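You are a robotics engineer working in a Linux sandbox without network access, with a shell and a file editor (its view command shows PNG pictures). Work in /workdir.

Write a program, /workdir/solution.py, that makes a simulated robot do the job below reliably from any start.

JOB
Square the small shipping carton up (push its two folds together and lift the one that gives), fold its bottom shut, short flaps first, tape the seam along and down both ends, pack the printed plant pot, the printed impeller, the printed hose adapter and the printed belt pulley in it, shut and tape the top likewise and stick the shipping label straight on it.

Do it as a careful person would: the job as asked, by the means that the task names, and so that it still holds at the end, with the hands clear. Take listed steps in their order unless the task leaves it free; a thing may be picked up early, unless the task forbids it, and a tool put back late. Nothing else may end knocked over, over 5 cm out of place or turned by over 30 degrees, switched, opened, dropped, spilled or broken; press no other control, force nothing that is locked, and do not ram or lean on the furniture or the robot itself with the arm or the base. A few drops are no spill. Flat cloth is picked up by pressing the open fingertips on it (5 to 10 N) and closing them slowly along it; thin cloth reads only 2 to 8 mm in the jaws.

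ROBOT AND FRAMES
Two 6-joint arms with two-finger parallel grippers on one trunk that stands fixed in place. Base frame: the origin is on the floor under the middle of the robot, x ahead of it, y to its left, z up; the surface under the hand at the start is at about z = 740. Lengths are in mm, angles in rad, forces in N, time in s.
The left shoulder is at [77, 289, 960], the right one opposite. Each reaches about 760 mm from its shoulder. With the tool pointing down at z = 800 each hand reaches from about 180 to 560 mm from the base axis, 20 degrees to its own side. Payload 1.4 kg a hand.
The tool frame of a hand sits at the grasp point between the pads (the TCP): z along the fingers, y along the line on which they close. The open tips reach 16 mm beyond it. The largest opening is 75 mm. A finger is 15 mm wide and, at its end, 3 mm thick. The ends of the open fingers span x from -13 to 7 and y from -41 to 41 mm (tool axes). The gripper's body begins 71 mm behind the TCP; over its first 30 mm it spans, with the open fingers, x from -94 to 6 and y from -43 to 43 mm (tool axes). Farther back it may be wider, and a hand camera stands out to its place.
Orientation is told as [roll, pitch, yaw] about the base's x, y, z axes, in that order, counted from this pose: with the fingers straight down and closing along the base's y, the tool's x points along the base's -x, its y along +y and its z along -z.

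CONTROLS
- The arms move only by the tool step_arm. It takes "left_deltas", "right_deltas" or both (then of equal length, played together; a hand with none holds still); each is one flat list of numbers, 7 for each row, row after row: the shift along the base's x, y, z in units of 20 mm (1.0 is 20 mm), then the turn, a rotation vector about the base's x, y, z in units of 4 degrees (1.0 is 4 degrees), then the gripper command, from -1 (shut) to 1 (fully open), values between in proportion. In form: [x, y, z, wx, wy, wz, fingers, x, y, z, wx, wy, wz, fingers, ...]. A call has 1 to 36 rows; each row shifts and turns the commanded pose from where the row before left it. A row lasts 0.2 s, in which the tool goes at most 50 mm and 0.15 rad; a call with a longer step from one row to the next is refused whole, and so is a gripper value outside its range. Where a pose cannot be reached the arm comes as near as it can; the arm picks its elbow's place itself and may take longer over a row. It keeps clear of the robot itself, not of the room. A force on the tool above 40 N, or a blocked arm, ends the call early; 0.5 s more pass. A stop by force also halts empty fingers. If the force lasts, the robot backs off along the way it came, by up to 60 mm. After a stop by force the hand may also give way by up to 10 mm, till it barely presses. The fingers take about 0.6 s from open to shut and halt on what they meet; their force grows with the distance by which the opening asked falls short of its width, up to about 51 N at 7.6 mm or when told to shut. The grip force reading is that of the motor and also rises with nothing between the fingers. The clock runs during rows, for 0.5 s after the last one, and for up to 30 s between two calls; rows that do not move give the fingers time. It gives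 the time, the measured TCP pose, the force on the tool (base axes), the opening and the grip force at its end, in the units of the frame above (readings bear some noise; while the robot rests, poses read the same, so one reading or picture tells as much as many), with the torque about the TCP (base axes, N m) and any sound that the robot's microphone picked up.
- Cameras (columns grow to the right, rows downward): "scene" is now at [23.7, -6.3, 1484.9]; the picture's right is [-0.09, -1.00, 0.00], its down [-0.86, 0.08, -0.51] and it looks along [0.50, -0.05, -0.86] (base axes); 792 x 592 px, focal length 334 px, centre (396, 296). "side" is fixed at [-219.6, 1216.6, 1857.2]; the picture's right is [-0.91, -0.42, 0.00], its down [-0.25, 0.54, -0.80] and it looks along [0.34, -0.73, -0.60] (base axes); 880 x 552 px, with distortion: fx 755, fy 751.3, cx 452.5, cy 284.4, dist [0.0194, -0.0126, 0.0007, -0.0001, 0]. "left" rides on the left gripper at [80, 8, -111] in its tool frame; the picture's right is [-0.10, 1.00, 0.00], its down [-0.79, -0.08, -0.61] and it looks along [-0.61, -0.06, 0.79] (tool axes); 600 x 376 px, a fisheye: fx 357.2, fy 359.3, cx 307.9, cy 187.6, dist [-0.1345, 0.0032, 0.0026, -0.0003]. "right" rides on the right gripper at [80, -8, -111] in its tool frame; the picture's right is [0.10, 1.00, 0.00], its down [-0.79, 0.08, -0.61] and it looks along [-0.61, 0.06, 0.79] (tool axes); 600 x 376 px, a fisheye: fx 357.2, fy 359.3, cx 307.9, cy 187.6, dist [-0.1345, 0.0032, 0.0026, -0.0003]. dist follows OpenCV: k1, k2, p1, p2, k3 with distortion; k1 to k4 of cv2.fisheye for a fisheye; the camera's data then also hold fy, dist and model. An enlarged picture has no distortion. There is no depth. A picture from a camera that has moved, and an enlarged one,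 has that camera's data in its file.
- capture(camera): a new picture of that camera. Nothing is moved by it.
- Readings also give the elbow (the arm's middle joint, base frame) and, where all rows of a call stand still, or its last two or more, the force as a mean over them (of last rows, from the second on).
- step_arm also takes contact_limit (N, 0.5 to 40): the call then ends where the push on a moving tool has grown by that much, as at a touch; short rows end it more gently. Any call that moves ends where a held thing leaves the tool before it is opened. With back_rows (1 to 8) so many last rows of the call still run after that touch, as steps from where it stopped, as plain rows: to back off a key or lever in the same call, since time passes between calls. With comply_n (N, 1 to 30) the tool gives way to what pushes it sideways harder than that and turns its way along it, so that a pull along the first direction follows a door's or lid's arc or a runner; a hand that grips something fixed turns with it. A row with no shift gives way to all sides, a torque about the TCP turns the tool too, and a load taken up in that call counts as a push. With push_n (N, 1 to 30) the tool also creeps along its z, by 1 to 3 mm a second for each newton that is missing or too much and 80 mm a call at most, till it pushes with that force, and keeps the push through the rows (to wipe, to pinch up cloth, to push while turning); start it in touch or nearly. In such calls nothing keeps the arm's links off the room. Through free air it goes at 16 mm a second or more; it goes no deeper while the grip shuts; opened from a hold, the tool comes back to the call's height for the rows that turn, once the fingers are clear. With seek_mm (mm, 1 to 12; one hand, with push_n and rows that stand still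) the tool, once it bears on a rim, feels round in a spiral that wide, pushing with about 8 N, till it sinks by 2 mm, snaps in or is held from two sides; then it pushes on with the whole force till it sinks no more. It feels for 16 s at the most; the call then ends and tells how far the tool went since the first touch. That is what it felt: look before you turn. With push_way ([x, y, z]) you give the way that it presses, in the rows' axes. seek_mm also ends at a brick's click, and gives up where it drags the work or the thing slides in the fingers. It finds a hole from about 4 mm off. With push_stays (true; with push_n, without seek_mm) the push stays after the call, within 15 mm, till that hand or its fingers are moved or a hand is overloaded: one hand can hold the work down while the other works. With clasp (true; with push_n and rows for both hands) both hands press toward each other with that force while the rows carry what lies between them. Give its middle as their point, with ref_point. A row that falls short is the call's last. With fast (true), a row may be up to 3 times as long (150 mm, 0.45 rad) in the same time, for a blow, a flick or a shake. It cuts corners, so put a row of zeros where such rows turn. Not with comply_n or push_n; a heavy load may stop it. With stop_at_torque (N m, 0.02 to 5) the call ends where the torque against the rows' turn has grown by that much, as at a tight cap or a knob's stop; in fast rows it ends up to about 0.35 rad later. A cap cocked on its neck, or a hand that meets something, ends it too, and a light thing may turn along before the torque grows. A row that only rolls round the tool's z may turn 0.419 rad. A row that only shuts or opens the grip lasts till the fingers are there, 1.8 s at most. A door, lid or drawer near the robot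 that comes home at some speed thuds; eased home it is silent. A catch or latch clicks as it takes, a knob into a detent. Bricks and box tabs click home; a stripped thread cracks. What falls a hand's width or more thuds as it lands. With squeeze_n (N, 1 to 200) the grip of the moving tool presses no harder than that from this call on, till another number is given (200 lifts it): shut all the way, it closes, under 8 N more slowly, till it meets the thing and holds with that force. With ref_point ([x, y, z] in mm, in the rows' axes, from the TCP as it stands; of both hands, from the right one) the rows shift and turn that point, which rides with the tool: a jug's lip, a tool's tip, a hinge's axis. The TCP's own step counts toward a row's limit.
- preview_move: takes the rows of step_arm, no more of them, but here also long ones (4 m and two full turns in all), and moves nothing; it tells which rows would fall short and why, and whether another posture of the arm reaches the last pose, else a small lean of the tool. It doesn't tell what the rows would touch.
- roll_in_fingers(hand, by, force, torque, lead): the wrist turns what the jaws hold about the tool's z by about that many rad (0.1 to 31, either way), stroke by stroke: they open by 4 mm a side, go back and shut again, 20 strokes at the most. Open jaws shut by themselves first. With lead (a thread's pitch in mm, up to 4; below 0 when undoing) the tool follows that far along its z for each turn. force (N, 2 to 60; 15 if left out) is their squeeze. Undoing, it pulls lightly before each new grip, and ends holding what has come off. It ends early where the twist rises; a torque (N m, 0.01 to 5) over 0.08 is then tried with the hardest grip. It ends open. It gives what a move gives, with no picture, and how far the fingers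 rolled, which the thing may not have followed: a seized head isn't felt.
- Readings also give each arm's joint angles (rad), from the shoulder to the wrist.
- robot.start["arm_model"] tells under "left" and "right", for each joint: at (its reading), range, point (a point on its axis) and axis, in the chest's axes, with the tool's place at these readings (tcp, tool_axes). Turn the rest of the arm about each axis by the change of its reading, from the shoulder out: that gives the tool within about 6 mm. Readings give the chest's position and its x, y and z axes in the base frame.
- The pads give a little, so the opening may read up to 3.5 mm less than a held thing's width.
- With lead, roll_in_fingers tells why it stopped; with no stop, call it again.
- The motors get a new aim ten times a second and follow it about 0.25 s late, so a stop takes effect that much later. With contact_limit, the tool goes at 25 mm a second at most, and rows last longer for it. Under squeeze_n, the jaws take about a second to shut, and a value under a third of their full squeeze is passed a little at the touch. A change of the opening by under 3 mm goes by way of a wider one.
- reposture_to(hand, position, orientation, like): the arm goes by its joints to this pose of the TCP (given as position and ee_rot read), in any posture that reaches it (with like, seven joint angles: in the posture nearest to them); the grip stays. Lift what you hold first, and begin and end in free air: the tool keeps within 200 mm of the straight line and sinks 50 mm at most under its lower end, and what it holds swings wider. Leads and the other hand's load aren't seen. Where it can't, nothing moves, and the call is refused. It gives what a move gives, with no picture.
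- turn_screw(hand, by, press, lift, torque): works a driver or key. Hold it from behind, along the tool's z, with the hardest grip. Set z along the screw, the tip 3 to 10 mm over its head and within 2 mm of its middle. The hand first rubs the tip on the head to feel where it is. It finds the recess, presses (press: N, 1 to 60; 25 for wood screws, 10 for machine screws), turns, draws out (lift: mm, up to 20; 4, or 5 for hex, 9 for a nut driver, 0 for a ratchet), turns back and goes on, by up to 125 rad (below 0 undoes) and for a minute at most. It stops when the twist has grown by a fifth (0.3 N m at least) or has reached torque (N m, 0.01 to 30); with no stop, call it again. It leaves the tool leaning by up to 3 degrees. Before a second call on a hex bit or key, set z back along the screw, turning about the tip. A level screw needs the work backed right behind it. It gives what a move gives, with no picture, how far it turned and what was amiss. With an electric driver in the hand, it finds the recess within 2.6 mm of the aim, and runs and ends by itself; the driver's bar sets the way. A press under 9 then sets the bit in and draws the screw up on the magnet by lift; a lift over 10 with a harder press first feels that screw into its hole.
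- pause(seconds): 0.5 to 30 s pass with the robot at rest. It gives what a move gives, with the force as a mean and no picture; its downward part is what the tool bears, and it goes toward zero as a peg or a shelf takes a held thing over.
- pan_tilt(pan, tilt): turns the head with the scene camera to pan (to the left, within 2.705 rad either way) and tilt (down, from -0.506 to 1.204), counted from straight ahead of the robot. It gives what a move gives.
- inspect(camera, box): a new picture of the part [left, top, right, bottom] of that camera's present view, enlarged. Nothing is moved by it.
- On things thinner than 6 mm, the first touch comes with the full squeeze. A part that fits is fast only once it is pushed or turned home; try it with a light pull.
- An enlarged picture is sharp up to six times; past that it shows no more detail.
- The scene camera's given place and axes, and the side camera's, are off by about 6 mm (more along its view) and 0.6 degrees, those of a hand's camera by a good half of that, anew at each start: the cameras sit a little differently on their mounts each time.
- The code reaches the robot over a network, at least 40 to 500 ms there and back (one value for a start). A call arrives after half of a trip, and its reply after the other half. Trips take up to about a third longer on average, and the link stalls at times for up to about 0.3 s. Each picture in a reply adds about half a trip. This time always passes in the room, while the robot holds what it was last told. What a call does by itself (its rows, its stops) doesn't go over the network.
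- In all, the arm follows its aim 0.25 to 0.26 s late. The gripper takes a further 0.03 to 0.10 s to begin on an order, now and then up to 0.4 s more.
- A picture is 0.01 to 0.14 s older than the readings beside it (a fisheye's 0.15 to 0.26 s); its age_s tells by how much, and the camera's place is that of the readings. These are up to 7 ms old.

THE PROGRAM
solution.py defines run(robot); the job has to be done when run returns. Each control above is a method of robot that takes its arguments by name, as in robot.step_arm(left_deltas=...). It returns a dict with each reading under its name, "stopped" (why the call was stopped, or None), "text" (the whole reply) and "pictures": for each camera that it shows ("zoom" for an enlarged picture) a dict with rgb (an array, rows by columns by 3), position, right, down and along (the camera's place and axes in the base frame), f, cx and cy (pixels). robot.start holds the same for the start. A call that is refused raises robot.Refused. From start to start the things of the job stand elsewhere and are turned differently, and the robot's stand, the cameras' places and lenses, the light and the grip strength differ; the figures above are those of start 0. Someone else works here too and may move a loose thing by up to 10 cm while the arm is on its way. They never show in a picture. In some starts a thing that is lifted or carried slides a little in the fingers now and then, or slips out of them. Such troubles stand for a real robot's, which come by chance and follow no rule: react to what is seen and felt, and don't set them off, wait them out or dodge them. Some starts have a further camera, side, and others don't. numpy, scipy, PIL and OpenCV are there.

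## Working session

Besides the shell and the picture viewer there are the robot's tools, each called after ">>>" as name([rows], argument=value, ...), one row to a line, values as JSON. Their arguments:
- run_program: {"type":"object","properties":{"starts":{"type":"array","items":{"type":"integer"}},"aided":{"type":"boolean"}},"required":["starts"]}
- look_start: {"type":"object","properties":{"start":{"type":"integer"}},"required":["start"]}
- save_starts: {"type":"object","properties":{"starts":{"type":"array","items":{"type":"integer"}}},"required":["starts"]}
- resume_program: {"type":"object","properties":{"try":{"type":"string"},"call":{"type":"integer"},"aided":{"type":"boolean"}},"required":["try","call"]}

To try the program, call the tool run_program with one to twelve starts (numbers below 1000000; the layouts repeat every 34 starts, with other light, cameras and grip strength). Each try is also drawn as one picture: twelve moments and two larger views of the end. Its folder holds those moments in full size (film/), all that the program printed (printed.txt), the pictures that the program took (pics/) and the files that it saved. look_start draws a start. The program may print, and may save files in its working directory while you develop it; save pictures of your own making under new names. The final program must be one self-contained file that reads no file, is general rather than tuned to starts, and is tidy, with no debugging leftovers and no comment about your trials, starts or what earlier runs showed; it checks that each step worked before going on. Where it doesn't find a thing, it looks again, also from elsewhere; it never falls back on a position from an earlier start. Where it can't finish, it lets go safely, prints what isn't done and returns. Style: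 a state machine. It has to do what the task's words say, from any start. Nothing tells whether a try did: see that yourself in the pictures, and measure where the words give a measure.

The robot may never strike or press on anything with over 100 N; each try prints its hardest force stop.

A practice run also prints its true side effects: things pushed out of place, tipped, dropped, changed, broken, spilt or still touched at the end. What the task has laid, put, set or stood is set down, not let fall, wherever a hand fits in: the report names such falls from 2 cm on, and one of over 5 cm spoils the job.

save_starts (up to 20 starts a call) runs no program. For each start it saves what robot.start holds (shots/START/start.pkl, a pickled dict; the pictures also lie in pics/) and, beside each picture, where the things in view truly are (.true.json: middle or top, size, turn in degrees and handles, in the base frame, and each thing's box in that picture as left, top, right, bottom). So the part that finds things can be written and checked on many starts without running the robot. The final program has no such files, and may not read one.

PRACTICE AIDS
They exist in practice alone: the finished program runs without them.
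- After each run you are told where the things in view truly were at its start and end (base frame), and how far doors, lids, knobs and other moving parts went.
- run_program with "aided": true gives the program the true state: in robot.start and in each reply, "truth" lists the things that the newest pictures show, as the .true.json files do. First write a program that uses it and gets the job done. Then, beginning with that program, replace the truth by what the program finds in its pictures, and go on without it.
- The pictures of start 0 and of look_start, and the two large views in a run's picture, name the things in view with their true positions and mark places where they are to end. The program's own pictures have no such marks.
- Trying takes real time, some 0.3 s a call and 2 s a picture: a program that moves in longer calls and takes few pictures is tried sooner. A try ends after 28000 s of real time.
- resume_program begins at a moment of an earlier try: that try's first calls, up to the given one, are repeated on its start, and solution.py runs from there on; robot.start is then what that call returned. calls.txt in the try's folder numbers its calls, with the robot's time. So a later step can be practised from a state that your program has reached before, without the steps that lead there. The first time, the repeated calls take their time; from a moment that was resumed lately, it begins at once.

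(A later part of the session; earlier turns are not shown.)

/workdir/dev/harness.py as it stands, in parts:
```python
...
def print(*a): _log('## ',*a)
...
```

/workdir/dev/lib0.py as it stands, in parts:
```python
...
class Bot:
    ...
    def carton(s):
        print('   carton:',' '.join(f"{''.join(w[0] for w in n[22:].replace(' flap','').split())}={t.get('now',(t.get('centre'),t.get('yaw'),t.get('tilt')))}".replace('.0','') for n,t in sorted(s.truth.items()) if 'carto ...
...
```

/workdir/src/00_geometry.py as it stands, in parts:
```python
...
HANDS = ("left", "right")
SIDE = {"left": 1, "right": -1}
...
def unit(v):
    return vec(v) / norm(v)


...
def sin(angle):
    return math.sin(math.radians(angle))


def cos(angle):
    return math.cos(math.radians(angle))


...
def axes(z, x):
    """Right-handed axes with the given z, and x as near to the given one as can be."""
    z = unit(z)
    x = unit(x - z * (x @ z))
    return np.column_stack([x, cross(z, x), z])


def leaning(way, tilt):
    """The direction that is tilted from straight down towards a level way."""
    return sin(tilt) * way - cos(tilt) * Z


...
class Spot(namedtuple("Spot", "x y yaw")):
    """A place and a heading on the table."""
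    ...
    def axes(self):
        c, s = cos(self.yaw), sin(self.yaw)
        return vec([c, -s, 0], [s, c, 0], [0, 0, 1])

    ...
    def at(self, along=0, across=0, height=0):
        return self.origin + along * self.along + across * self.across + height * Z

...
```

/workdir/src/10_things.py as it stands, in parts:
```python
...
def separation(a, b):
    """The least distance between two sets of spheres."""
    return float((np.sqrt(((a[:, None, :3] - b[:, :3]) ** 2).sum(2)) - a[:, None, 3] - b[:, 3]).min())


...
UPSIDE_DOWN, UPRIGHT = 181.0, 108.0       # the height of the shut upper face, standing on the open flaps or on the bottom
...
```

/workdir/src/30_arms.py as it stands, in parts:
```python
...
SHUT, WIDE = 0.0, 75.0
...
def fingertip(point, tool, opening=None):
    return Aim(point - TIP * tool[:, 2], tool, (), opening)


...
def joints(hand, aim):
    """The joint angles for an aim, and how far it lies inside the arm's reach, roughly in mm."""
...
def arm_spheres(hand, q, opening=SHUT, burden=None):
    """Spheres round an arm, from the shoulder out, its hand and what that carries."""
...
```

```bash
cd /workdir; grep -h '^==' runs/109_start0/log.txt | tr '\n' ';'; echo; grep -h '^==' runs/109_start3/log.txt | tr '\n' ';'; echo; cat src/30_arms.py
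```

```text
== survey call 0;== make_room call 8;== fetch_gun call 32;== align call 56;== align call 64;== square call 65;== stand_up call 89;== stand_up call 104;== crease_short_flaps call 106;== fold_short_flaps call 117;== fold_long_flaps call 123;== tape call 144;== check_tape call 197;== turn_over call 199;== turn_over call 210;== turn_over call 220;== turn_over call 230;== spread_long_flaps call 232;== recover call 235;== spread_long_flaps call 243;== recover call 246;== spread_long_flaps call 254;== recover call 257;== spread_long_flaps call 265;== recover call 268;== spread_long_flaps call 276;== stopped;
== survey call 0;== make_room call 8;== fetch_gun call 58;== align call 83;== align call 90;== square call 91;== stand_up call 115;== stand_up call 130;== crease_short_flaps call 132;== fold_short_flaps call 143;== fold_long_flaps call 149;== tape call 170;== check_tape call 225;== turn_over call 227;== turn_over call 236;== turn_over call 246;== turn_over call 256;== turn_over call 266;== turn_over call 276;== turn_over call 286;== turn_over call 296;== turn_over call 306;== turn_over call 316;== turn_over call 326;== end done;
# ---------------------------------------------------------------- the arms

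LOWEST = vec(-2.583, -1.536, .035, -1.536, .035, -2.059)
HIGHEST = vec(3.019, 2.059, 3.054, 1.536, 3.107, 2.059)
STIFFNESS = vec(80, 80, 80, 10, 10, 10)                     # N m per rad
MOST_LEAD = (40.0, 3.0)                                     # mm, and mm per N: an arm whose command leads by much more counts as blocked
UPPER_ARM, FOREARM, FOREARM_BEND = 264.0, math.hypot(245, 60), math.atan2(60, 245)
DOWN = np.diag([-1.0, 1.0, -1.0])
REST = np.radians([0, -30, 100, 35, 90, 0])
TIP = 16.0
SHUT, WIDE = 0.0, 75.0


class Aim(namedtuple("Aim", "position axes loads opening", defaults=((), None))):
    """Where the tool is to be, the (force, point) pairs that it is to exert there, and how far its fingers open."""

    @property
    def tip(self):
        return self.position + TIP * self.axes[:, 2]

    def shifted(self, shift):
        return Aim(self.position + shift, self.axes, tuple((force, at + shift) for force, at in self.loads), self.opening)

    def back(self, distance):
        return self.free().shifted(-distance * self.axes[:, 2])

    def free(self):
        return self._replace(loads=())

    def pushing(self, force, at=None):
        return self._replace(loads=self.loads + ((force, self.tip if at is None else at),))

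    def eased(self, share):
        return self._replace(loads=tuple((share * force, at) for force, at in self.loads))

    def opened(self, opening):
        return self._replace(opening=opening)


def fingertip(point, tool, opening=None):
    return Aim(point - TIP * tool[:, 2], tool, (), opening)


# What a hand carries, in the tool's frame: spheres round it, its weight and where that acts.
Burden = namedtuple("Burden", "spheres weight centre")


def joints(hand, aim):
    """The joint angles for an aim, and how far it lies inside the arm's reach, roughly in mm."""
    side, x, z = SIDE[hand], aim.axes[:, 0], aim.axes[:, 2]
    wrist = aim.position - 166.3 * z - 44 * x - (60, 300 * side, 960)
    swing = math.atan2(wrist[1], wrist[0])
    out = vec(math.cos(swing), math.sin(swing), 0)
    yaw = math.asin(max(-1.0, min(1.0, z[1] * out[0] - z[0] * out[1])))
    pitch = (math.atan2(-z[2], z @ out) + math.pi / 2) % (2 * math.pi) - math.pi / 2
    ahead, up = wrist @ out - 20 - 74 * math.cos(pitch), wrist[2] + 74 * math.sin(pitch)
    span = math.hypot(ahead, up)
    bend = math.acos(max(-1.0, min(1.0, (span ** 2 - UPPER_ARM ** 2 - FOREARM ** 2) / (2 * UPPER_ARM * FOREARM))))
    shoulder = math.atan2(ahead, up) - math.atan2(FOREARM * math.sin(bend), UPPER_ARM + FOREARM * math.cos(bend))
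    elbow = bend + FOREARM_BEND
    under = -math.sin(pitch) * out - math.cos(pitch) * Z
    roll = math.atan2(x @ cross(z, under), x @ under)
    q = vec(-side * swing, shoulder, elbow, pitch - shoulder - elbow + math.pi / 2, math.pi / 2 + side * yaw, -side * roll)
    return q, min(200 * min((q - LOWEST).min(), (HIGHEST - q).min()), UPPER_ARM + FOREARM - span)


def links(hand, q):
    """The tool's pose at joint angles, with a point on each joint's axis, those axes, and the forearm's start."""
    side = SIDE[hand]
    out = vec(math.cos(q[0]), -side * math.sin(q[0]), 0)
    left = vec(-out[1], out[0], 0)
    fore, pitch = q[1] + q[2] - math.pi / 2, q[1] + q[2] + q[3] - math.pi / 2
    base = vec(60, 300 * side, 960)
    shoulder = base + 20 * out
    elbow = shoulder + UPPER_ARM * (math.sin(q[1]) * out + math.cos(q[1]) * Z)
    forward, over = math.cos(fore) * out - math.sin(fore) * Z, math.sin(fore) * out + math.cos(fore) * Z
    knuckle = elbow + 245 * forward + 60 * over
    straight, up = math.cos(pitch) * out - math.sin(pitch) * Z, math.sin(pitch) * out + math.cos(pitch) * Z
    wrist = knuckle + 74 * straight
    yaw, roll = side * (q[4] - math.pi / 2), -side * q[5]
    z = math.cos(yaw) * straight + math.sin(yaw) * left
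    y = math.cos(yaw) * left - math.sin(yaw) * straight
    x, y = math.sin(roll) * y - math.cos(roll) * up, math.cos(roll) * y + math.sin(roll) * up
    tool = Aim(wrist + 166.3 * z + 44 * x, np.column_stack([x, y, z]))
    points, turns = vec(base, shoulder, elbow, knuckle, wrist, wrist), vec(-side * Z, left, left, left, side * up, -side * z)
    return tool, points, turns, elbow + 50 * forward + 60 * over


def hand_spheres(opening):
    fingers = [(x, side * (opening / 2 + y), z, r) for side in (1, -1) for x, y, z, r in
               ((-3, 0, 8, 8), (-12, 2, -12, 13), (-8, 8, -45, 15), (-40, 11, -42, 15), (-72, 12, -58, 17))]
    return np.vstack([beads((-44, 0, -166), (-44, 0, -105), 32, 3), beads((10, 0, -110), (62, 0, -112), 10, 4), [(80, 0, -113, 22)],
                      [(x, y, -86, 23) for x in (-75, -44, -12) for y in (-24, 24)], fingers])


def arm_spheres(hand, q, opening=SHUT, burden=None):
    """Spheres round an arm, from the shoulder out, its hand and what that carries."""
    tool, (_, shoulder, elbow, knuckle, wrist, _), turns, forearm = links(hand, q)
    share = np.arange(6)[:, None] / 5
    centres = np.vstack([shoulder + share[1:] * (elbow - shoulder), forearm + share * (knuckle - forearm),
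                         (knuckle + wrist) / 2, wrist, wrist + 50 * SIDE[hand] * turns[4]])
    held = HAND_SPHERES[round(opening / 5)]
    held = held.copy() if burden is None else np.vstack([held, burden.spheres])
    held[:, :3] = tool.position + held[:, :3] @ tool.axes.T
    return np.vstack([np.column_stack([centres, ARM_RADII]), held])


ARM_RADII = vec([36, 36, 36, 40, 42] + [38] * 6 + [40, 33, 34])
HAND_SPHERES = [hand_spheres(opening) for opening in range(0, 80, 5)]


def within_reach(hand, aim):
    """The aim, leaning about its fingertips as far as the wrist's range asks for."""
    for _ in range(5):
        q = joints(hand, aim)[0]
        excess = q[3] - np.clip(q[3], LOWEST[3] + .025, HIGHEST[3] - .025)
        if abs(excess) < .003:
            break
        axes = rot(links(hand, q)[2][3], -.5 * math.degrees(excess)) @ aim.axes
        aim = aim._replace(position=aim.tip - TIP * axes[:, 2], axes=axes)
    return aim


def command_for(hand, aim, burden=None):
    """The pose to command so that the soft joints, giving way to the loads, bring the tool to the aim."""
    loads = aim.loads + (((burden.weight * Z, aim.position + aim.axes @ burden.centre),) if burden else ())
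    if not loads:
        return aim
    q = joints(hand, aim)[0]
    nominal, points, turns, _ = links(hand, q)
    give = sum((np.cross(at - points, force) * turns).sum(1) for force, at in loads) / 1000 / STIFFNESS
    excess = norm(links(hand, q + give)[0].position - nominal.position) - MOST_LEAD[1] * norm(sum(force for force, _ in loads))
    bent = links(hand, q + give * MOST_LEAD[0] / max(excess, MOST_LEAD[0]))[0]
    return Aim(aim.position + bent.position - nominal.position, bent.axes)


def find_route(start, goal, room, wanted=28):
    """Joint angles that lead from start to goal, by two growing trees; room(q) is the clearance there."""
    ends = [(q, room(q) - 3) for q in (start, goal)]

    def is_free(a, b):
        count = math.ceil(np.abs(b - a).max() / .045) + 1
        for share in sorted(np.linspace(0, 1, count), key=lambda s: abs(s - .5)):
            q = a + share * (b - a)
            if room(q) < min(wanted, *(spare + 60 * np.abs(q - end).max() for end, spare in ends)):
                return False
        return True

    if is_free(start, goal):
        return [goal]
    random = np.random.default_rng()
    trees = [[[start]], [[goal]]]
    for attempt in range(1500):
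        grown, other = trees[attempt % 2], trees[1 - attempt % 2]
        target = start + random.random() * (goal - start) + random.normal(size=6) * .6 * min(1.5, .4 + attempt / 100) - vec(0, .3, 0, 0, 0, 0)
        target = np.clip(target, LOWEST + vec(1.2, .4, .5, .1, .3, .05), HIGHEST - vec(1.6, .3, .4, .1, .3, .05))
        branch = min(grown, key=lambda path: norm(path[-1] - target))
        target = branch[-1] + (target - branch[-1]) * min(1, .7 / norm(target - branch[-1]))
        if not is_free(branch[-1], target):
            continue
        grown.append(branch + [target])
        meeting = min(other, key=lambda path: norm(path[-1] - target))
        if is_free(target, meeting[-1]):
            path = (grown[-1] + meeting[::-1])[::1 if attempt % 2 == 0 else -1]
            short = [start]
            while len(path) > 1:
                path = path[next(i for i in range(len(path) - 1, 0, -1) if i == 1 or is_free(path[0], path[i])):]
                short.append(path[0])
            return short[1:]
    return None


class Arms:
    """Moves the two arms and keeps track of what they were last told."""

    def __init__(self, robot):
        self.robot = robot
        self.reading = robot.start
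        self.burden = dict.fromkeys(HANDS)
        self.opening = {hand: self.width(hand) for hand in HANDS}
        self.aim = {hand: self.pose(hand) for hand in HANDS}
        self.command = dict(self.aim)
        self.sounds = []

    def pose(self, hand):
        return Aim(vec(self.reading[hand + "_position"]), Rotation.from_euler("xyz", self.reading[hand + "_ee_rot"]).as_matrix() @ DOWN)

    def width(self, hand):
        return float(self.reading[hand + "_gripper_width"])

    def spheres(self, hand):
        return arm_spheres(hand, joints(hand, self.pose(hand))[0], max(0, min(WIDE, self.width(hand))), self.burden[hand])

    def room_for(self, hand, aim):
        """How far an arm at an aim keeps from the other one as that was last told, which is what the robot goes by."""
        other = OTHER[hand]
        return separation(arm_spheres(hand, joints(hand, aim)[0]), arm_spheres(other, joints(other, self.command[other])[0], self.opening[other]))

    def note(self, reply):
        self.reading = reply
        self.sounds += [line for line in reply["text"].splitlines() if line.startswith("heard")]

    def heard(self, sound):
        return any(sound in line for line in self.sounds)

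    def pause(self, seconds):
        self.note(self.robot.pause(seconds=seconds))

    def move(self, speed=25, turn=7, squeeze=None, again=True, **ways):
        """Plays aims (one or a list for each hand) together, at so many mm and degrees a row at the most."""
        ways = {hand: way if isinstance(way, list) else [way] for hand, way in ways.items()}
        rows = {hand: [] for hand in ways}
        for aims in zip(*ways.values()):
            deltas = {}
            for hand, aim in zip(ways, aims):
                before, after = self.command[hand], within_reach(hand, command_for(hand, aim, self.burden[hand]))
                deltas[hand] = (after.position - before.position, turn_between(before.axes, after.axes))
                self.aim[hand], self.command[hand] = aim, after
                self.opening[hand] = self.opening[hand] if aim.opening is None else aim.opening
            count = max(1, *(math.ceil(max(norm(shift) / speed, norm(angle) / turn)) for shift, angle in deltas.values()))
            for hand, (shift, angle) in deltas.items():
                rows[hand] += [[*shift / count / 20, *angle / count / 4, self.opening[hand] / WIDE * 2 - 1]] * count
        try:
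            self.play(rows, **({"squeeze_n": squeeze} if squeeze else {}))
        except Trouble as trouble:      # friction may hide a push, so that a pressing arm counts as blocked
            if not again or "blocked" not in str(trouble) or not any(way[-1].loads for way in ways.values()) or len(rows[hand]) > 36:
                raise
            self.move(8, 4, again=False, **{hand: ways[hand][-1].eased(.85) if hand in ways else self.aim[hand] for hand in HANDS})

    def play(self, rows, **options):
        idle = {hand: self.pose(hand) for hand in HANDS if hand not in rows}
        for first in range(0, len(next(iter(rows.values()))), 36):
            try:
                self.note(self.robot.step_arm(**{hand + "_deltas": [float(v) for row in rows[hand][first:first + 36] for v in row]
                                                 for hand in rows}, **options))
                if self.reading["stopped"]:         # a stop tells both arms to stay where they are
                    self.command.update(idle)
                fault = self.reading["stopped"] or ("out of reach" in self.reading["text"] and "a pose was out of reach")
            except self.robot.Refused as refusal:
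                fault = str(refusal)
            if fault:
                for hand in rows:
                    self.aim[hand] = self.command[hand] = self.pose(hand)
                raise Trouble(f"the move ended early: {fault}")

    def fingers(self, hand, opening, squeeze=200):
        """Opens or shuts the fingers and gives their width."""
        self.move(squeeze=squeeze, **{hand: self.aim[hand].opened(opening)})
        return self.width(hand)

    def beyond(self, hand, aim, point=None):
        """How far a point that rides with the tool, by default its tip, is from where the aim puts it."""
        point, pose = aim.tip if point is None else point, self.pose(hand)
        return pose.position + pose.axes @ aim.axes.T @ (point - aim.position) - point

    def touch(self, most=30, **feelers):
        """Feels along a way from an aim, for each hand (aim, way[, point]), till the tool bears on something.

        The command leads by 10 mm, and a tool that does not follow it is in touch. Gives how far along the way that is.
        """
        depths = dict.fromkeys(feelers, 0.0)
        for _ in range(16):
            self.move(6, **{hand: aim.free().shifted((depths[hand] + 10) * way) for hand, (aim, way, *_) in feelers.items()})
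            found = {hand: self.beyond(hand, aim, *point) @ way for hand, (aim, way, *point) in feelers.items()}
            if all(abs(found[hand] - depths[hand]) < 2.5 for hand in feelers):
                return found
            if max(found.values()) > most:
                break
            depths = found
        raise Trouble("nothing was felt where it should be")

    def settle(self, hand):
        """Takes out what the tool, in free air, has come to rest off its aim."""
        aim = self.aim[hand]
        error = aim.position - self.pose(hand).position
        if norm(error) > 2:
            self.move(**{hand: aim.shifted(.8 * error)})

    def resync(self, hand):
        """Tells the arm its command afresh and in full, since a stop leaves it open what it was last told."""
        command = self.command[hand]
        with suppress(self.robot.Refused):
            self.note(self.robot.reposture_to(hand=hand, position=command.position.tolist(), like=list(self.reading[hand + "_joint angles"]),
                                              orientation=Rotation.from_matrix(command.axes @ DOWN).as_euler("xyz").tolist()))

    def travel(self, obstacles, speed=36, **goals):
        """Brings hands to their aims through free air, round the obstacles and each other."""
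        here = {hand: joints(hand, self.pose(hand))[0] for hand in HANDS}
        ways = {}
        for hand, goal in goals.items():
            q, spare = joints(hand, within_reach(hand, goal))
            if spare < 0:
                raise Trouble(f"the {hand} hand cannot reach {goal.position.round()}")
            other = OTHER[hand]
            beside = arm_spheres(other, here[other], self.opening[other], self.burden[other])

            def room(angles):
                spheres = arm_spheres(hand, angles, WIDE if goal.opening else self.opening[hand], self.burden[hand])
                wrist = spheres[12]
                return min(clearance(spheres, obstacles + TRUNK), separation(spheres, beside) - 20,
                           math.hypot(wrist[0] - 60, wrist[1] - 300 * SIDE[hand]) - 70 if wrist[0] > 0 else -1)

            route = find_route(np.clip(here[hand], LOWEST, HIGHEST), q, room)
            if route is None:
                raise Trouble(f"no way found for the {hand} arm")
            ways[hand], here[hand] = self.spread(hand, [here[hand]] + route, speed), q
        if len(ways) == 2:
            count = max(map(len, ways.values()))
            both = {hand: way + way[-1:] * (count - len(way)) for hand, way in ways.items()}
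            shapes = [[arm_spheres(hand, q, WIDE, self.burden[hand]) for q in both[hand]] for hand in HANDS]
            turns = [both] if min(map(separation, *shapes)) > 50 else [{hand: way} for hand, way in ways.items()]
        else:
            turns = [ways]
        for together in turns:
            self.move(48, 8.4, **{hand: [links(hand, q)[0].opened(goals[hand].opening) for q in way[:-1]] + [goals[hand]]
                                  for hand, way in together.items()})

    @staticmethod
    def spread(hand, route, speed):
        """One set of joint angles a row along a route, slower at its corners and ends."""
        rows = []
        for a, b in zip(route, route[1:]):
            poses = [links(hand, q)[0] for q in np.linspace(a, b, 9)]
            count = 8 * max(max(norm(p.position - o.position) / speed, norm(turn_between(o.axes, p.axes)) / (speed / 4.7))
                            for o, p in zip(poses, poses[1:]))
            pace = np.r_[.5, np.ones(max(0, math.ceil(count - 1))), .5]
            rows += [a + share * (b - a) for share in np.cumsum(pace) / pace.sum()]
        return rows


def rest_aim(hand):
    return links(hand, REST)[0]
```

>>> resume_program(try="109_start0", call=232, aided=true)

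```text
start 0: the program ran to its end; ended at 555 s after 38 calls; force stops 0; side effects: none; picture: runs/110_start0/film.png
truly, at the start (base frame, mm): small shipping carton middle [407.0, -21.0, 742.0], turned -72.0 degrees; printed plant pot middle [387.0, 366.0, 764.0], turned 66.0 degrees; small shipping carton inside top [364.0, -34.0, 818.0], turned -72.0 degrees; printed impeller middle [389.0, 205.0, 753.0], turned 149.0 degrees; printed hose adapter middle [301.0, -304.0, 759.0], turned -127.0 degrees; printed belt pulley middle [286.0, -426.0, 751.0], turned -105.0 degrees; shipping label middle [524.0, 278.0, 815.0], turned -57.0 degrees; small shipping carton back bottom flap middle [368.0, -191.0, 751.0], turned to 0.0 degrees (shut 90.0, open 0.0); small shipping carton front bottom flap middle [322.0, -48.0, 742.0], turned to 0.0 degrees (shut 90.0, open 0.0); small shipping carton left bottom flap middle [315.0, -13.0, 748.0], turned to 0.0 degrees (shut 90.0, open 0.0); small shipping carton back wall middle [453.0, -163.0, 751.0], turned to 178.0 degrees (shut 90.0, open 0.0); small shipping carton left wall middle [396.0, 13.0, 748.0], turned to 2.0 degrees (shut 90.0, open 0.0); small shipping carton left top flap middle [477.0, 39.0, 748.0], turned to 0.0 degrees (shut 90.0, open 0.0); small shipping carton back top flap middle [537.0, -136.0, 751.0], turned to 0.0 degrees (shut 90.0, open 0.0); small shipping carton front top flap middle [491.0, 7.0, 742.0], turned to 0.0 degrees (shut 90.0, open 0.0); label feeder middle [546.0, 292.0, 777.0], turned -57.0 degrees
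truly, at the end (base frame, mm): small shipping carton middle [486.0, -45.0, 792.0], turned -108.0 degrees; printed plant pot middle [387.0, 366.0, 764.0], turned 66.0 degrees; small shipping carton inside top [413.0, -21.0, 748.0], turned -108.0 degrees; printed impeller middle [340.0, 235.0, 753.0], turned -177.0 degrees; printed hose adapter middle [301.0, -304.0, 759.0], turned -127.0 degrees; printed belt pulley middle [286.0, -426.0, 751.0], turned -105.0 degrees; shipping label middle [524.0, 278.0, 815.0], turned -57.0 degrees; small shipping carton right top flap middle [378.0, -129.0, 878.0], turned to 0.3 degrees (shut 90.0, open 0.0); small shipping carton left top flap middle [448.0, 83.0, 878.0], turned to 0.3 degrees (shut 90.0, open 0.0)
truly, parts that move: small shipping carton back bottom flap turns from 90 (shut) to 0 (open) degrees: 0 at the start, -0.9 to 89.7 on the way, 89.6 at the end; small shipping carton front bottom flap turns from 90 (shut) to 0 (open) degrees: 0 at the start, -0.1 to 90.9 on the way, 90.6 at the end; small shipping carton left bottom flap turns from 90 (shut) to 0 (open) degrees: 0 at the start, 0 to 167.4 on the way, 100.1 at the end; small shipping carton back wall turns from 90 (shut) to 0 (open) degrees: 178 at the start, 45 to 178 on the way, 92 at the end; small shipping carton left wall turns from 90 (shut) to 0 (open) degrees: 2 at the start, 2 to 135 on the way, 88 at the end; small shipping carton left top flap turns from 90 (shut) to 0 (open) degrees: 0 at the start, 0 to 0.4 on the way, 0.3 at the end; small shipping carton back top flap turns from 90 (shut) to 0 (open) degrees: 0 at the start, -22.7 to 4.6 on the way, -10 at the end; small shipping carton front top flap turns from 90 (shut) to 0 (open) degrees: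 0 at the start, -17.3 to 5.7 on the way, -6.1 at the end
```

```bash
cd /workdir; cat lf sm; cut -c1-210 runs/110_start0/log.txt
```

```text
#!/bin/bash
/workdir/lg "$@" | grep -v "tou |\|reach_rou\|resync\|lay_gun\|_gun\|heard: rip" | sed 's/ w0.0//g;s/ w21..//g;s/ w22.0//g;s/ in [0-9].*//'
#!/bin/bash
# sm run...   one-line-per-state summary
for r in "$@"; do for d in /workdir/runs/${r}_*; do echo "=== $(basename $d): $(grep -o '^== [a-zA-Z_]*' $d/log.txt | cut -c4- | sed 's/crease_short_flaps/C/;s/spread_long_flaps/spl/;s/spread_short_flaps/sps/;s/fold_short_flaps/S/;s/fold_long_flaps/L/;s/make_room/mr/;s/survey/sv/;s/turn_over/to/;s/stand_up/su/;s/fetch_gun/fg/;s/check_tape/ct/;s/spread_flaps/sp/;s/return_gun/rg/;s/fetch_label/fl/;s/stick_label/sl/;s/smooth_label/sm/;s/recover/!/' | tr '\n' ' ')"
awk '/^#[0-9]/{n=$1} /^## |Error|stopped in/{print "    " n, substr($0,1,150)}' $d/log.txt | head -${N:-7}; done; done
resumed /workdir/runs/109_start0/snap_232_spread_long_flaps.pkl 1.2 spread_long_flaps
== spread_long_flaps call 232
   > fit_carton #233 416,-23,86 [ 3.2 -0.9] q0.98 | C 492,-26,792 y-95.0 t90 in 416,-20,748 lt=0 rt=0
#234 501s spread:764 tra |l 467,6,962 e3,0,1 F-10,6,-4 w0.0
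#235 504s spread:764 tra |r 364,-54,965 e-3,-2,4 F0,-1,2 w0.0
   > fit_carton #236 415,-24,85 [] q0.99 | C 492,-26,792 y-95.0 t90 in 416,-20,748 bt=1 bw=92 fb=90 ft=0 lb=101 lt=0 lw=88 rt=0 rw=88
#237 506s spread:766 spr |l 466,7,896 e2,1,0 F2,-1,1 w0.0 |r 363,-53,903 e-4,-1,7 F0,-1,3 w0.0
#238 510s spread:767 spr |l 504,-32,893 e-11,-1,3 F-6,2,4 w0.0 |r 323,-16,895 e7,0,4 F8,0,3 w0.0
#240 518s spread:769 spr |l 473,-16,954 e-2,-3,-7 F1,-1,-2 w0.0 |r 353,-34,961 e-3,-1,0 F-4,-2,-4 w0.0
#241 521s spread:771 tra |l 396,297,1220 e2,-3,0 F1,0,4 w0.0
#242 524s spread:771 tra |r 390,-299,1219 e-4,1,-1 F0,2,-3 w0.0
== spread_short_flaps call 242
   > fit_carton #243 412,-24,72 [13.4 -6.6] q0.99 | C 486,-45,792 y-108.0 t90 in 413,-21,748 bt=-10 lt=0 rt=0
##  spread_short_flaps: something stands where the hand is to go
== recover call 243
#245 528s let_go:101 tra |l 395,298,1218 e1,-2,-2 F2,-1,5 w0.0
   > resync left 1,-2,-2 -> 1,0,-1 time_s: 529.2 left_position: [379.1, 299.9, 1223.2] left_ee_
#247 530s let_go:101 tra |r 390,-301,1219 e-4,-1,-1 F-1,1,-1 w0.0
   > resync right -4,-1,-1 -> -1,-1,0 time_s: 531.2 left_position: [379.0, 300.3, 1223.4] left_ee_
#249 532s let_go:107 tra |l 394,300,1219 e1,0,-1 F0,0,1 w0.0 |r 393,-300,1219 e-1,0,-1 F-1,0,0 w0.0
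== spread_short_flaps call 249
   > fit_carton #250 412,-24,72 [ 4.  -6.4] q0.99 | C 486,-45,792 y-108.0 t90 in 413,-21,748 bt=-10 lt=0 rt=0
##  spread_short_flaps: something stands where the hand is to go
== recover call 250
#252 535s let_go:101 tra |l 394,300,1219 e1,0,-1 F0,0,1 w0.0
   > resync left 1,0,-1 -> 1,0,-1 time_s: 536.7 left_position: [379.0, 300.4, 1223.3] left_ee_
#254 537s let_go:101 tra |r 394,-300,1219 e0,0,-1 F0,-2,-2 w0.0
   > resync right 0,0,-1 -> 0,0,-1 time_s: 538.6 left_position: [379.0, 300.4, 1223.3] left_ee_
#256 539s let_go:107 tra |l 395,300,1218 e1,0,-1 F0,0,0 w0.0 |r 394,-300,1219 e0,0,-1 F0,0,0 w0.0
== spread_short_flaps call 256
   > fit_carton #257 412,-24,72 [ 3.9 -6.6] q0.99 | C 486,-45,792 y-108.0 t90 in 413,-21,748 bt=-10 lt=0 rt=0
##  spread_short_flaps: something stands where the hand is to go
== recover call 257
#259 543s let_go:101 tra |l 395,300,1218 e1,0,-2 F0,-2,0 w0.0
   > resync left 1,0,-2 -> 1,0,-2 time_s: 544.1 left_position: [379.3, 300.4, 1222.2] left_ee_
#261 545s let_go:101 tra |r 394,-300,1219 e0,0,-1 F0,0,0 w0.0
   > resync right 0,0,-1 -> 0,0,-1 time_s: 546.0 left_position: [379.3, 300.4, 1222.3] left_ee_
#263 547s let_go:107 tra |l 394,300,1218 e1,0,-2 F-1,0,-2 w0.0 |r 394,-300,1219 e0,0,-1 F1,0,-1 w0.0
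== spread_short_flaps call 263
   > fit_carton #264 413,-24,72 [ 5. -6.] q0.99 | C 486,-45,792 y-108.0 t90 in 413,-21,748 bt=-10 lt=0 rt=0
##  spread_short_flaps: something stands where the hand is to go
== recover call 264
#266 550s let_go:101 tra |l 394,300,1219 e1,0,-1 F-1,0,-2 w0.0
   > resync left 1,0,-1 -> 0,0,-1 time_s: 551.5 left_position: [378.9, 299.9, 1223.4] left_ee_
#268 552s let_go:101 tra |r 394,-300,1220 e0,0,0 F0,-2,-1 w0.0
   > resync right 0,0,0 -> 0,0,0 time_s: 553.5 left_position: [378.9, 299.9, 1223.5] left_ee_
#270 554s let_go:107 tra |l 394,300,1219 e0,0,-1 F0,1,1 w0.0 |r 394,-300,1220 e0,0,0 F0,0,-2 w0.0
== spread_short_flaps call 270
== stopped
```

```bash
cd /workdir; cat dev/lib.py; cat src/00_geometry.py | sed -n 1,155p | grep -v '^$' | head -130; grep -h '^plan' runs/109_start*/log.txt | cut -c1-90
```

```text
import sys,glob,json,time,os,pickle
exec(compile(''.join(open(f).read() for f in sorted(glob.glob('/workdir/src/*.py'))),'src','exec'))
np.set_printoptions(precision=1,suppress=True,linewidth=170,legacy='1.25') if np.__version__>='2' else np.set_printoptions(precision=1,suppress=True,linewidth=170)
def load(f):
    f=f[:-4] if f.endswith('.png') else f
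    p={k:(np.array(v) if isinstance(v,list) else v) for k,v in json.load(open(f+'.json')).items()}
    p['rgb']=cv2.imread(f+'.png')[...,::-1]; return p
def draw(v,bodies,im=None):
    im=np.clip(v.rgb[...,::-1]*1.3,0,255).astype(np.uint8).copy() if im is None else im
    for b in bodies: cv2.polylines(im,[cv2.convexHull((v.pixels(b)*16).astype(np.int32))],True,(255,255,0),1,cv2.LINE_AA,4)
    return im
"""Make up a shipping carton, pack four printed parts in it, seal it and label it.
The job is a state machine (class Job). Each state looks before it acts, checks its result and names the next state.
Lengths are in mm and forces in N; angles are in degrees, except joint angles and the robot's own readings.
"""
import math
from collections import Counter, namedtuple
from contextlib import suppress
import cv2
import numpy as np
from scipy.optimize import least_squares, minimize
from scipy.spatial.transform import Rotation
X, Y, Z = np.eye(3)
HANDS = ("left", "right")
SIDE = {"left": 1, "right": -1}
OTHER = {"left": "right", "right": "left"}
TABLE = 740.0
class Trouble(Exception):
    """A step did not work; the state machine may try it again."""
# ---------------------------------------------------------------- geometry
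def vec(*values):
    return np.array(values[0] if len(values) == 1 else values, float)
def norm(v):
    return math.sqrt(float(np.dot(v, v)))
def unit(v):
    return vec(v) / norm(v)
def level(v):
    return vec(v[0], v[1], 0)
def cross(a, b):
    return vec(a[1] * b[2] - a[2] * b[1], a[2] * b[0] - a[0] * b[2], a[0] * b[1] - a[1] * b[0])
def sin(angle):
    return math.sin(math.radians(angle))
def cos(angle):
    return math.cos(math.radians(angle))
def wrap(angle, period=360):
    return (angle + period / 2) % period - period / 2
def heading(angle):
    return vec(cos(angle), sin(angle), 0)
def azimuth(v):
    return math.degrees(math.atan2(v[1], v[0]))
def rot(axis, angle):
    x, y, z = unit(axis)
    k = vec([0, -z, y], [z, 0, -x], [-y, x, 0])
    return np.eye(3) + sin(angle) * k + (1 - cos(angle)) * k @ k
def turn_between(a, b):
    """The rotation vector, in degrees, that turns axes a into axes b."""
    return np.degrees(Rotation.from_matrix(b @ a.T).as_rotvec())
def axes(z, x):
    """Right-handed axes with the given z, and x as near to the given one as can be."""
    z = unit(z)
    x = unit(x - z * (x @ z))
    return np.column_stack([x, cross(z, x), z])
def leaning(way, tilt):
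    """The direction that is tilted from straight down towards a level way."""
    return sin(tilt) * way - cos(tilt) * Z
def steps(start, end, most):
    """Evenly spaced values after start, up to end, at most so far apart."""
    return np.linspace(start, end, max(1, math.ceil(abs(end - start) / most)) + 1)[1:]
def corners(low, high):
    return vec([(x, y, z) for x in (low[0], high[0]) for y in (low[1], high[1]) for z in (low[2], high[2])])
def ring(x, y, z, radius, count=20):
    angles = np.linspace(0, 2 * math.pi, count, endpoint=False)
    return np.column_stack([x + radius * np.cos(angles), y + radius * np.sin(angles), np.full(count, z)])
def drum(x, y, radius, bottom, top):
    return np.vstack([ring(x, y, bottom, radius), ring(x, y, top, radius)])
def beads(a, b, radius, count):
    """A row of spheres (x, y, z, radius) from a to b."""
    return np.column_stack([np.linspace(a, b, count), np.full(count, radius)])
class Spot(namedtuple("Spot", "x y yaw")):
    """A place and a heading on the table."""
    @property
    def origin(self):
        return vec(self.x, self.y, TABLE)
    @property
    def axes(self):
        c, s = cos(self.yaw), sin(self.yaw)
        return vec([c, -s, 0], [s, c, 0], [0, 0, 1])
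    @property
    def along(self):
        return heading(self.yaw)
    @property
    def across(self):
        """Square to the right of the heading: away from the robot, for a carton whose seam runs to the left."""
        return heading(self.yaw - 90)
    def at(self, along=0, across=0, height=0):
        return self.origin + along * self.along + across * self.across + height * Z
    def put(self, points):
        """Points (or spheres) of a thing's own frame, x along the heading and z up from the table, in the base frame."""
        placed = np.array(points, float)
        placed[..., :3] = self.origin + placed[..., :3] @ self.axes.T
        return placed
    def towards(self, other, share):
        return Spot(self.x + share * (other.x - self.x), self.y + share * (other.y - self.y),
                    self.yaw + share * wrap(other.yaw - self.yaw))
    def turned(self, angle, about):
        return Spot(*(about + rot(Z, angle) @ (self.origin - about))[:2], self.yaw + angle)
    def off(self, other):
        """The distance and the angle to another spot."""
        return math.hypot(other.x - self.x, other.y - self.y), abs(wrap(other.yaw - self.yaw))
plan 470,-80,90 416,-20,90 446,-80,139 473,-507,-130 bench 248,392,0 board 627,-41,5 mount
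plan 462,0,90 432,20,90 446,-80,139 596,-360,52 bench 296,444,0 board 732,51,1 mount [-0.8
plan 454,-60,90 400,0,90 446,-80,139 464,-507,-130 bench 248,392,0 board 688,-64,2 mount [
plan 484,20,90 400,0,90 446,-80,139 530,-417,-107 bench 297,443,0 board 739,-13,1 mount [ 
plan 492,-40,90 394,0,90 446,-80,139 350,-384,-78 bench 297,442,0 board 683,28,-13 mount [
plan 470,20,90 400,0,90 446,-80,139 530,-417,-107 bench 297,442,0 board 730,3,3 mount [ 2.
plan 476,-60,90 416,-20,90 446,-80,139 281,-384,-93 bench 247,444,0 board 630,118,1 mount 
plan 484,0,90 438,0,90 476,-60,139 542,-450,-100 bench 345,393,0 board 710,-57,4 mount [-1
plan 522,-20,90 424,0,90 446,-80,139 338,-438,-93 bench 298,392,0 board 739,-44,2 mount [ 
plan 484,-60,90 416,40,90 446,-80,139 473,-507,-130 bench 247,392,0 board 683,-46,1 mount 
```

```bash
cd /workdir; cat src/50_plan.py; sed -n 1,137p src/10_things.py | grep -n -A22 "def standing_shape"
```

```text
# ---------------------------------------------------------------- where to work

class Sweep:
    """The room that some poses take up, with the carton's or the gun's own, and how near they come to the arms' limits."""

    def __init__(self, poses, *clouds):
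        self.reach, spheres = 999, []
        for hand, aim, *burden in poses:
            q, spare = joints(hand, aim)
            self.reach = min(self.reach, spare)
            spheres.append(arm_spheres(hand, q, aim.opening or SHUT, *burden))
        self.spheres = np.vstack(spheres + list(clouds))

    def cost(self, obstacles, room=22, trunk_room=14):
        return shortfall(self.reach, 35) + shortfall(clearance(self.spheres, TRUNK), trunk_room) + shortfall(clearance(self.spheres, obstacles), room)


def shortfall(value, wanted):
    return max(0, wanted - value) ** 2


def cheapest(cost, candidates):
    costs = [cost(candidate) for candidate in candidates]
    return candidates[int(np.argmin(costs))], min(costs)


def squaring_sweep(flat):
    poses = [("left", pin_aim(flat, -140, 0))] + [("right", fold_aim(flat, angle)) for angle in (30, 90, 135)]
    poses += [("right", fold_aim(flat, 0, 163)), ("right", hold_aim(flat, 5))] + [(hand, clasp_aim(hand, flat, STAND_UP, 0, 0, 20)) for hand in HANDS]
    leaning_wall = [cloud(flat, (END + rise, -TUBE, rise), (END + rise, TUBE, rise)) for rise in (25, 50, 75, 105)]
    return Sweep(poses, cloud(flat, FLAT_LOW, FLAT_HIGH), *leaning_wall)


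def square_on_sweep(carton):
    poses = [("left", pinch_aim(carton, top, opening=50).back(back)) for top in (UPRIGHT, UPSIDE_DOWN) for back in (0, 60)]
    for hand in HANDS:
        poses += [(hand, clasp_aim(hand, carton, quarter, share, lift, gap)) for quarter in (STAND_UP, LAY_DOWN, SET_UPRIGHT)
                  for share, lift, gap in ((0, 0, 22), (.4, 25, 0), (1, 25, 0), (1, 0, 22)) if share > .5 or quarter != STAND_UP]
        poses += [(hand, short_flap_aim(hand, carton, UPSIDE_DOWN, angle)) for angle in (0, 160)]
        poses += [(hand, brace_aim(hand, carton, UPRIGHT, 25))]
    poses += [(part.hand, slot_aim(part, carton, SLOTS[part].entry, 0, height)) for part in (ADAPTER, POT) for height in (75, 200)]
    return Sweep(poses, cloud(carton, (-END, -TUBE, 0), (END, TUBE, 2 * FLANK)))


def taping_sweep(carton):
    poses = [(hand, slide_aim(hand, carton, UPSIDE_DOWN + 30)) for hand in HANDS]
    for top in (UPRIGHT, UPSIDE_DOWN):
        poses += [("left", pinch_aim(carton, top, 66)), ("left", straddle_aim(carton, top, 90, 80)), ("left", steady_aim(carton, top))]
        poses += [("right", roller_aim(carton, REVERSED_GRIP, along, top + up, pitch), gun_burden(REVERSED_GRIP))
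                  for along, up, pitch in ((-145, -56, -15), (-135, 20, -15), (98, 7, 15), (124, -50, 52), (150, 40, 40))]
    return Sweep(poses, cloud(carton, (-END, -FLANK, 0), (END, FLANK, UPSIDE_DOWN)))


def gun_sweep(gun, grips):
    poses = [("right", gun_grip_aim(gun, grip, lift, 56)) for grip in grips for lift in (0, 70)]
    return Sweep(poses, gun.put(GUN_SPHERES + vec(0, 0, GUN_HALF, 0)))


def best_gun_grip(spots, obstacles):
    """The plain grip that suits the gun at all of some spots."""
    return PLAIN_GRIPS[cheapest(lambda tilt: tilt + sum(gun_sweep(spot, [PLAIN_GRIPS[tilt]]).cost(obstacles) for spot in spots), list(PLAIN_GRIPS))[0]]


def part_sweep(hand, part, spot, way, tilt):
    aim = part_aim(part, spot, way, tilt, opening=WIDE)
    return Sweep([(hand, aim), (hand, aim.shifted(70 * Z))])


def best_grasp(hand, part, spot, tilts, obstacles):
    """The way and tilt for picking up a part, and what they cost."""
    natural = azimuth(outward(hand, spot.origin))

    def cost(choice):
        return part_sweep(hand, part, spot, heading(natural + choice[0]), choice[1]).cost(obstacles, 16, 30) + (choice[0] / 20) ** 2 + choice[1] / 5

    (turn, tilt), least = cheapest(cost, [(turn, tilt) for turn in range(-105, 106, 15) for tilt in tilts])
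    return heading(natural + turn), tilt, least


def best_label_grip(label, obstacles):
    """The angle to the label's length and the tilt at which the left hand takes it best."""
    def cost(choice):
        grip = label_aim(label, LABEL_HEIGHT, *choice, opening=36)
        poses = [("left", aim) for aim in (grip, grip.back(40), grip.shifted(70 * label.along + 60 * Z))]
        return Sweep(poses).cost(obstacles, 10, 30) + (choice[0] / 3) ** 2 + (choice[1] / 2) ** 2

    return cheapest(cost, [(skew, tilt) for skew in range(-50, 51, 5) for tilt in (10, 20, 30, 40, 50)])[0]


class Plan:
    """Spots for squaring the carton, for two-handed work, for taping, and for laying the gun down in between."""

    def __init__(self, scene):
        self.scene = scene
        self.fixed = scene.fixed_boxes()
        self.parts = [part_box(part, spot) for part, spot in scene.parts.items()]
        self.parked = []
        self.grips = (best_gun_grip([scene.gun], self.fixed), REVERSED_GRIP)
        self.square_on = self.station(square_on_sweep, SQUARE_ON, Spot(425, 0, 0), FLANK + 15)
        self.taping = self.station(taping_sweep, ASLANT, Spot(450, -80, 0), 130)
        turned = [cloud(self.square_on.towards(self.taping, share), (-END, -FLANK, 0), (END, FLANK, 10)) for share in (.3, .6)]
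        later = [square_on_sweep(self.square_on).spheres, taping_sweep(self.taping).spheres, *turned]
        for _ in range(2):              # these two spots vie for the room on the right
            self.squaring = self.station(squaring_sweep, SQUARE_ON, scene.carton, 135)
            if self.squaring_cost(scene.carton) < self.squaring_cost(self.squaring) + 60:
                self.squaring = scene.carton
            dragged = [cloud(scene.carton.towards(self.squaring, share), FLAT_LOW, FLAT_HIGH) for share in np.linspace(0, 1, 6)]
            self.work = np.vstack([squaring_sweep(self.squaring).spheres, *dragged, *later])
            self.parking = self.parking_spot()
            self.parked = gun_boxes(self.parking)
        self.busy = np.vstack([self.work, gun_sweep(self.parking, self.grips).spheres, gun_sweep(scene.gun, self.grips[:1]).spheres])

    def inland(self, point):
        """How far a point lies behind the table's front edge."""
        return (point - self.scene.bench.origin) @ self.scene.bench.along

    def in_the_way(self, spheres, room=14):
        return sum(120 for box in self.parts if clearance(spheres, [box]) < room)

    def station_cost(self, sweep_of, spot, inland):
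        sweep = sweep_of(spot)
        return sweep.cost(self.fixed) + shortfall(clearance(sweep.spheres, self.parked), 22) + self.in_the_way(sweep.spheres) \
            + 3 * shortfall(self.inland(spot.origin), inland)

    def squaring_cost(self, flat):
        return self.station_cost(squaring_sweep, flat, 135) + shortfall(8, abs(wrap(flat.yaw - SQUARE_ON)))

    def station(self, sweep_of, yaw, liked, inland):
        def cost(spot):
            return self.station_cost(sweep_of, spot, inland) + (spot.off(liked)[0] / 12) ** 2

        best = cheapest(cost, [Spot(x, y, yaw) for x in range(390, 520, 30) for y in range(-180, 121, 40)])[0]
        return cheapest(cost, [Spot(best.x + x, best.y + y, yaw) for x in range(-20, 21, 8) for y in (-20, 0, 20)])[0]

    def parking_cost(self, gun):
        if min(self.inland(gun.at(along)) for along in (-130, 130)) < 25 or clearance(gun.put(GUN_SPHERES + vec(0, 0, GUN_HALF, 0)), self.fixed) < 5:
            return 1e6
        sweep = gun_sweep(gun, self.grips)
        carton = Box(self.taping, (-END, -FLANK, 0), (END, FLANK, UPSIDE_DOWN))
        room = clearance(self.work, gun_boxes(gun))
        return sweep.cost(self.fixed + [carton]) + self.in_the_way(sweep.spheres, 28) + shortfall(room, 22) + 2000 * (room < 3)

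    def parking_spot(self):
        spots = [Spot(x, y, yaw) for x in range(260, 621, 45) for y in range(-540, -259, 45) for yaw in (*range(-130, -50, 15), *range(45, 125, 15))]
        best = cheapest(self.parking_cost, spots)[0]
        return cheapest(self.parking_cost, [Spot(best.x + x, best.y + y, best.yaw + yaw) for x in range(-24, 25, 12)
                                            for y in range(-24, 25, 12) for yaw in (-7, 0, 7)])[0]

    def part_cost(self, part, spot):
        """How badly a part at a spot hinders the work, or is out of reach when its turn comes."""
        others = [part_box(other, at) for other, at in self.scene.parts.items() if other != part]
        carton = Box(self.square_on, (-END - 35, -FLANK, 0), (END + 35, FLANK, UPSIDE_DOWN))
        grasp = best_grasp(part.hand, part, spot, (SLOTS[part].tilt,), self.fixed + others + self.parked + [carton])[2]
        return grasp + 4 * shortfall(clearance(self.busy, [part_box(part, spot)]), 16)

    def better_spot(self, part):
        """The hand that should move a part before the work begins, and to which spot; that is None where it can stay."""
        spot, bench = self.scene.parts[part], self.scene.bench
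        present = self.part_cost(part, spot)
        if present < 200:
            return part.hand, None
        now = self.scene.boxes(without=part)
        grasps = {hand: best_grasp(hand, part, spot, TILTS, now) for hand in HANDS}
        hand = min(HANDS, key=lambda side: grasps[side][2] + 400 * (side != part.hand))
        spots = [Spot(*bench.at(ahead, right)[:2], 0) for ahead in range(42, 400, 28) for right in range(20, 960, 28)]
        spots = [s for s in spots if clearance(np.r_[s.at(0, 0, 20), 27][None], now) > 14
                 and all(190 < norm(level(s.origin - (60, 300 * SIDE[side], 0))) < (560 if side == part.hand else 645) for side in (hand, part.hand))]
        spots = sorted(spots, key=lambda s: 4 * shortfall(clearance(self.busy, [part_box(part, s)]), 25) + s.off(spot)[0] / 10)[:36]
        if not spots:
            return hand, None
        best, cost = cheapest(lambda s: self.part_cost(part, s) + best_grasp(hand, part, s, grasps[hand][1:2], now)[2] + s.off(spot)[0] / 10, spots)
        return hand, best if cost < present - 40 else None


class Scene:
    """Where the things are, as last seen or left."""

    def __init__(self):
        self.bench = self.board = self.feeder = self.gun = self.carton = None
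        self.carton_size = (FLAT_LOW, FLAT_HIGH)
        self.parts = {}

    def fixed_boxes(self, without=None):
        boxes = room_boxes(self.bench) if self.bench else []
        boxes += [board_box(self.board)] if self.board else []
        return boxes + (feeder_boxes(self.feeder) if self.feeder and without != "feeder" else [])

    def boxes(self, without=None):
        boxes = self.fixed_boxes(without) + [part_box(part, spot) for part, spot in self.parts.items() if part != without]
        boxes += gun_boxes(self.gun) if self.gun and without != "gun" else []
        return boxes + ([Box(self.carton, *self.carton_size)] if self.carton and without != "carton" else [])


112:def standing_shape(top, flaps=()):
113-    """The walls, and the upper flaps (left, right, near, far) folded in by their angles."""
114-    bodies = [corners((-END, -FLANK, 0), (END, FLANK, top - 3))]
115-    for angle, out, hinge, width in zip(flaps, (X, -X, Y, -Y), (END - 3, END - 3, FLANK, FLANK), (71, 71, 110, 110)):
116-        edge = hinge * out + (top - 4) * Z + width * np.outer((1, -1), cross(Z, out))
117-        bodies.append(np.vstack([edge, edge + FLAP * (cos(angle) * Z - sin(angle) * out)]))
118-    return bodies
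119-
120-
121-def room_boxes(bench):
122-    """The walls, the door beside the bench, and the next job's things beyond the yellow line."""
123-    return [Box(bench, (-900, -1200, -200), (700, -1010, 900)), Box(bench, (-900, -1200, -200), (-80, -905, 900)),
124-            Box(bench, (630, -1200, -200), (800, 900, 900)), Box(bench, (70, 40, 0), (300, 150, 45)),
125-            Box(bench, (50, 150, 0), (330, 700, 95)), Box(Spot(*bench.at(370, -220)[:2], bench.yaw), (0, -215, 0), (90, 215, 300), BOARD_LEAN)]
126-
127-
128-def table_box(bench):
129-    return Box(bench, (0, -1010, -40), (630, 900, 0))
130-
131-
132-def cloud(spot, low, high):
133-    """Points, as spheres of no size, that fill the lower and the upper face of a box."""
134-    x, y = (np.linspace(a, b, math.ceil((b - a) / 38) + 1) for a, b in zip(low[:2], high[:2]))
```

```bash
cd /workdir; cat > /tmp/t.py <<'E'
exec(open('/workdir/dev/lib.py').read())
def sa(hand, carton, angle, gap, radius, tilt, k, stag):
    side = SIDE[hand] * carton.along
    out, hinge = SIDE[hand] * carton.across, 74.5
    way = unit(k * carton.across - side)
    up, onto = cos(angle) * Z + sin(angle) * out, cos(angle) * out - sin(angle) * Z
    point = carton.at(0, 0, UPRIGHT - 7) + hinge * out + radius * up - (6 + gap) * onto + stag * side
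    return fingertip(point, axes(leaning(way, tilt), -way), SHUT)
for tilt in (33,38,42):
  for k in (.4,.25):
    for yaw in (70,90,110):
        c=Spot(416,0,yaw); o=[]
        for gap,stag,rad in ((22,0,55),(22,10,55),(14,0,55),(14,10,55),(0,0,55)):
            q={h:joints(h,sa(h,c,0,gap,rad,tilt,k,stag)) for h in HANDS}
            o.append(round(separation(*[arm_spheres(h,q[h][0]) for h in HANDS])))
        r=[round(min(joints(h,sa(h,c,a,g,rad,tilt,k,10))[1] for a,g,rad in ((0,22,120),(0,22,55),(33,0,55)))) for h in HANDS]
        print(tilt,k,yaw,o,r)
E
python3 /tmp/t.py
```

```text
33 0.4 70 [-2, 3, 12, 19, 39] [7, 122]
33 0.4 90 [-2, 3, 12, 19, 39] [45, 121]
33 0.4 110 [-2, 3, 12, 19, 39] [81, 102]
33 0.25 70 [-1, 1, 14, 17, 41] [-6, 120]
33 0.25 90 [-1, 1, 14, 17, 41] [36, 114]
33 0.25 110 [-1, 1, 14, 17, 41] [77, 91]
38 0.4 70 [3, 9, 19, 24, 44] [20, 144]
38 0.4 90 [3, 9, 19, 24, 44] [64, 141]
38 0.4 110 [3, 9, 19, 24, 44] [103, 116]
38 0.25 70 [1, 8, 17, 22, 45] [4, 142]
38 0.25 90 [1, 8, 17, 22, 45] [52, 133]
38 0.25 110 [1, 8, 17, 22, 45] [98, 102]
42 0.4 70 [8, 19, 22, 32, 49] [30, 162]
42 0.4 90 [8, 19, 22, 32, 49] [78, 157]
42 0.4 110 [8, 19, 22, 32, 49] [121, 127]
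42 0.25 70 [6, 18, 21, 31, 48] [12, 160]
42 0.25 90 [6, 18, 21, 31, 48] [65, 147]
42 0.25 110 [6, 18, 21, 31, 48] [115, 112]
```

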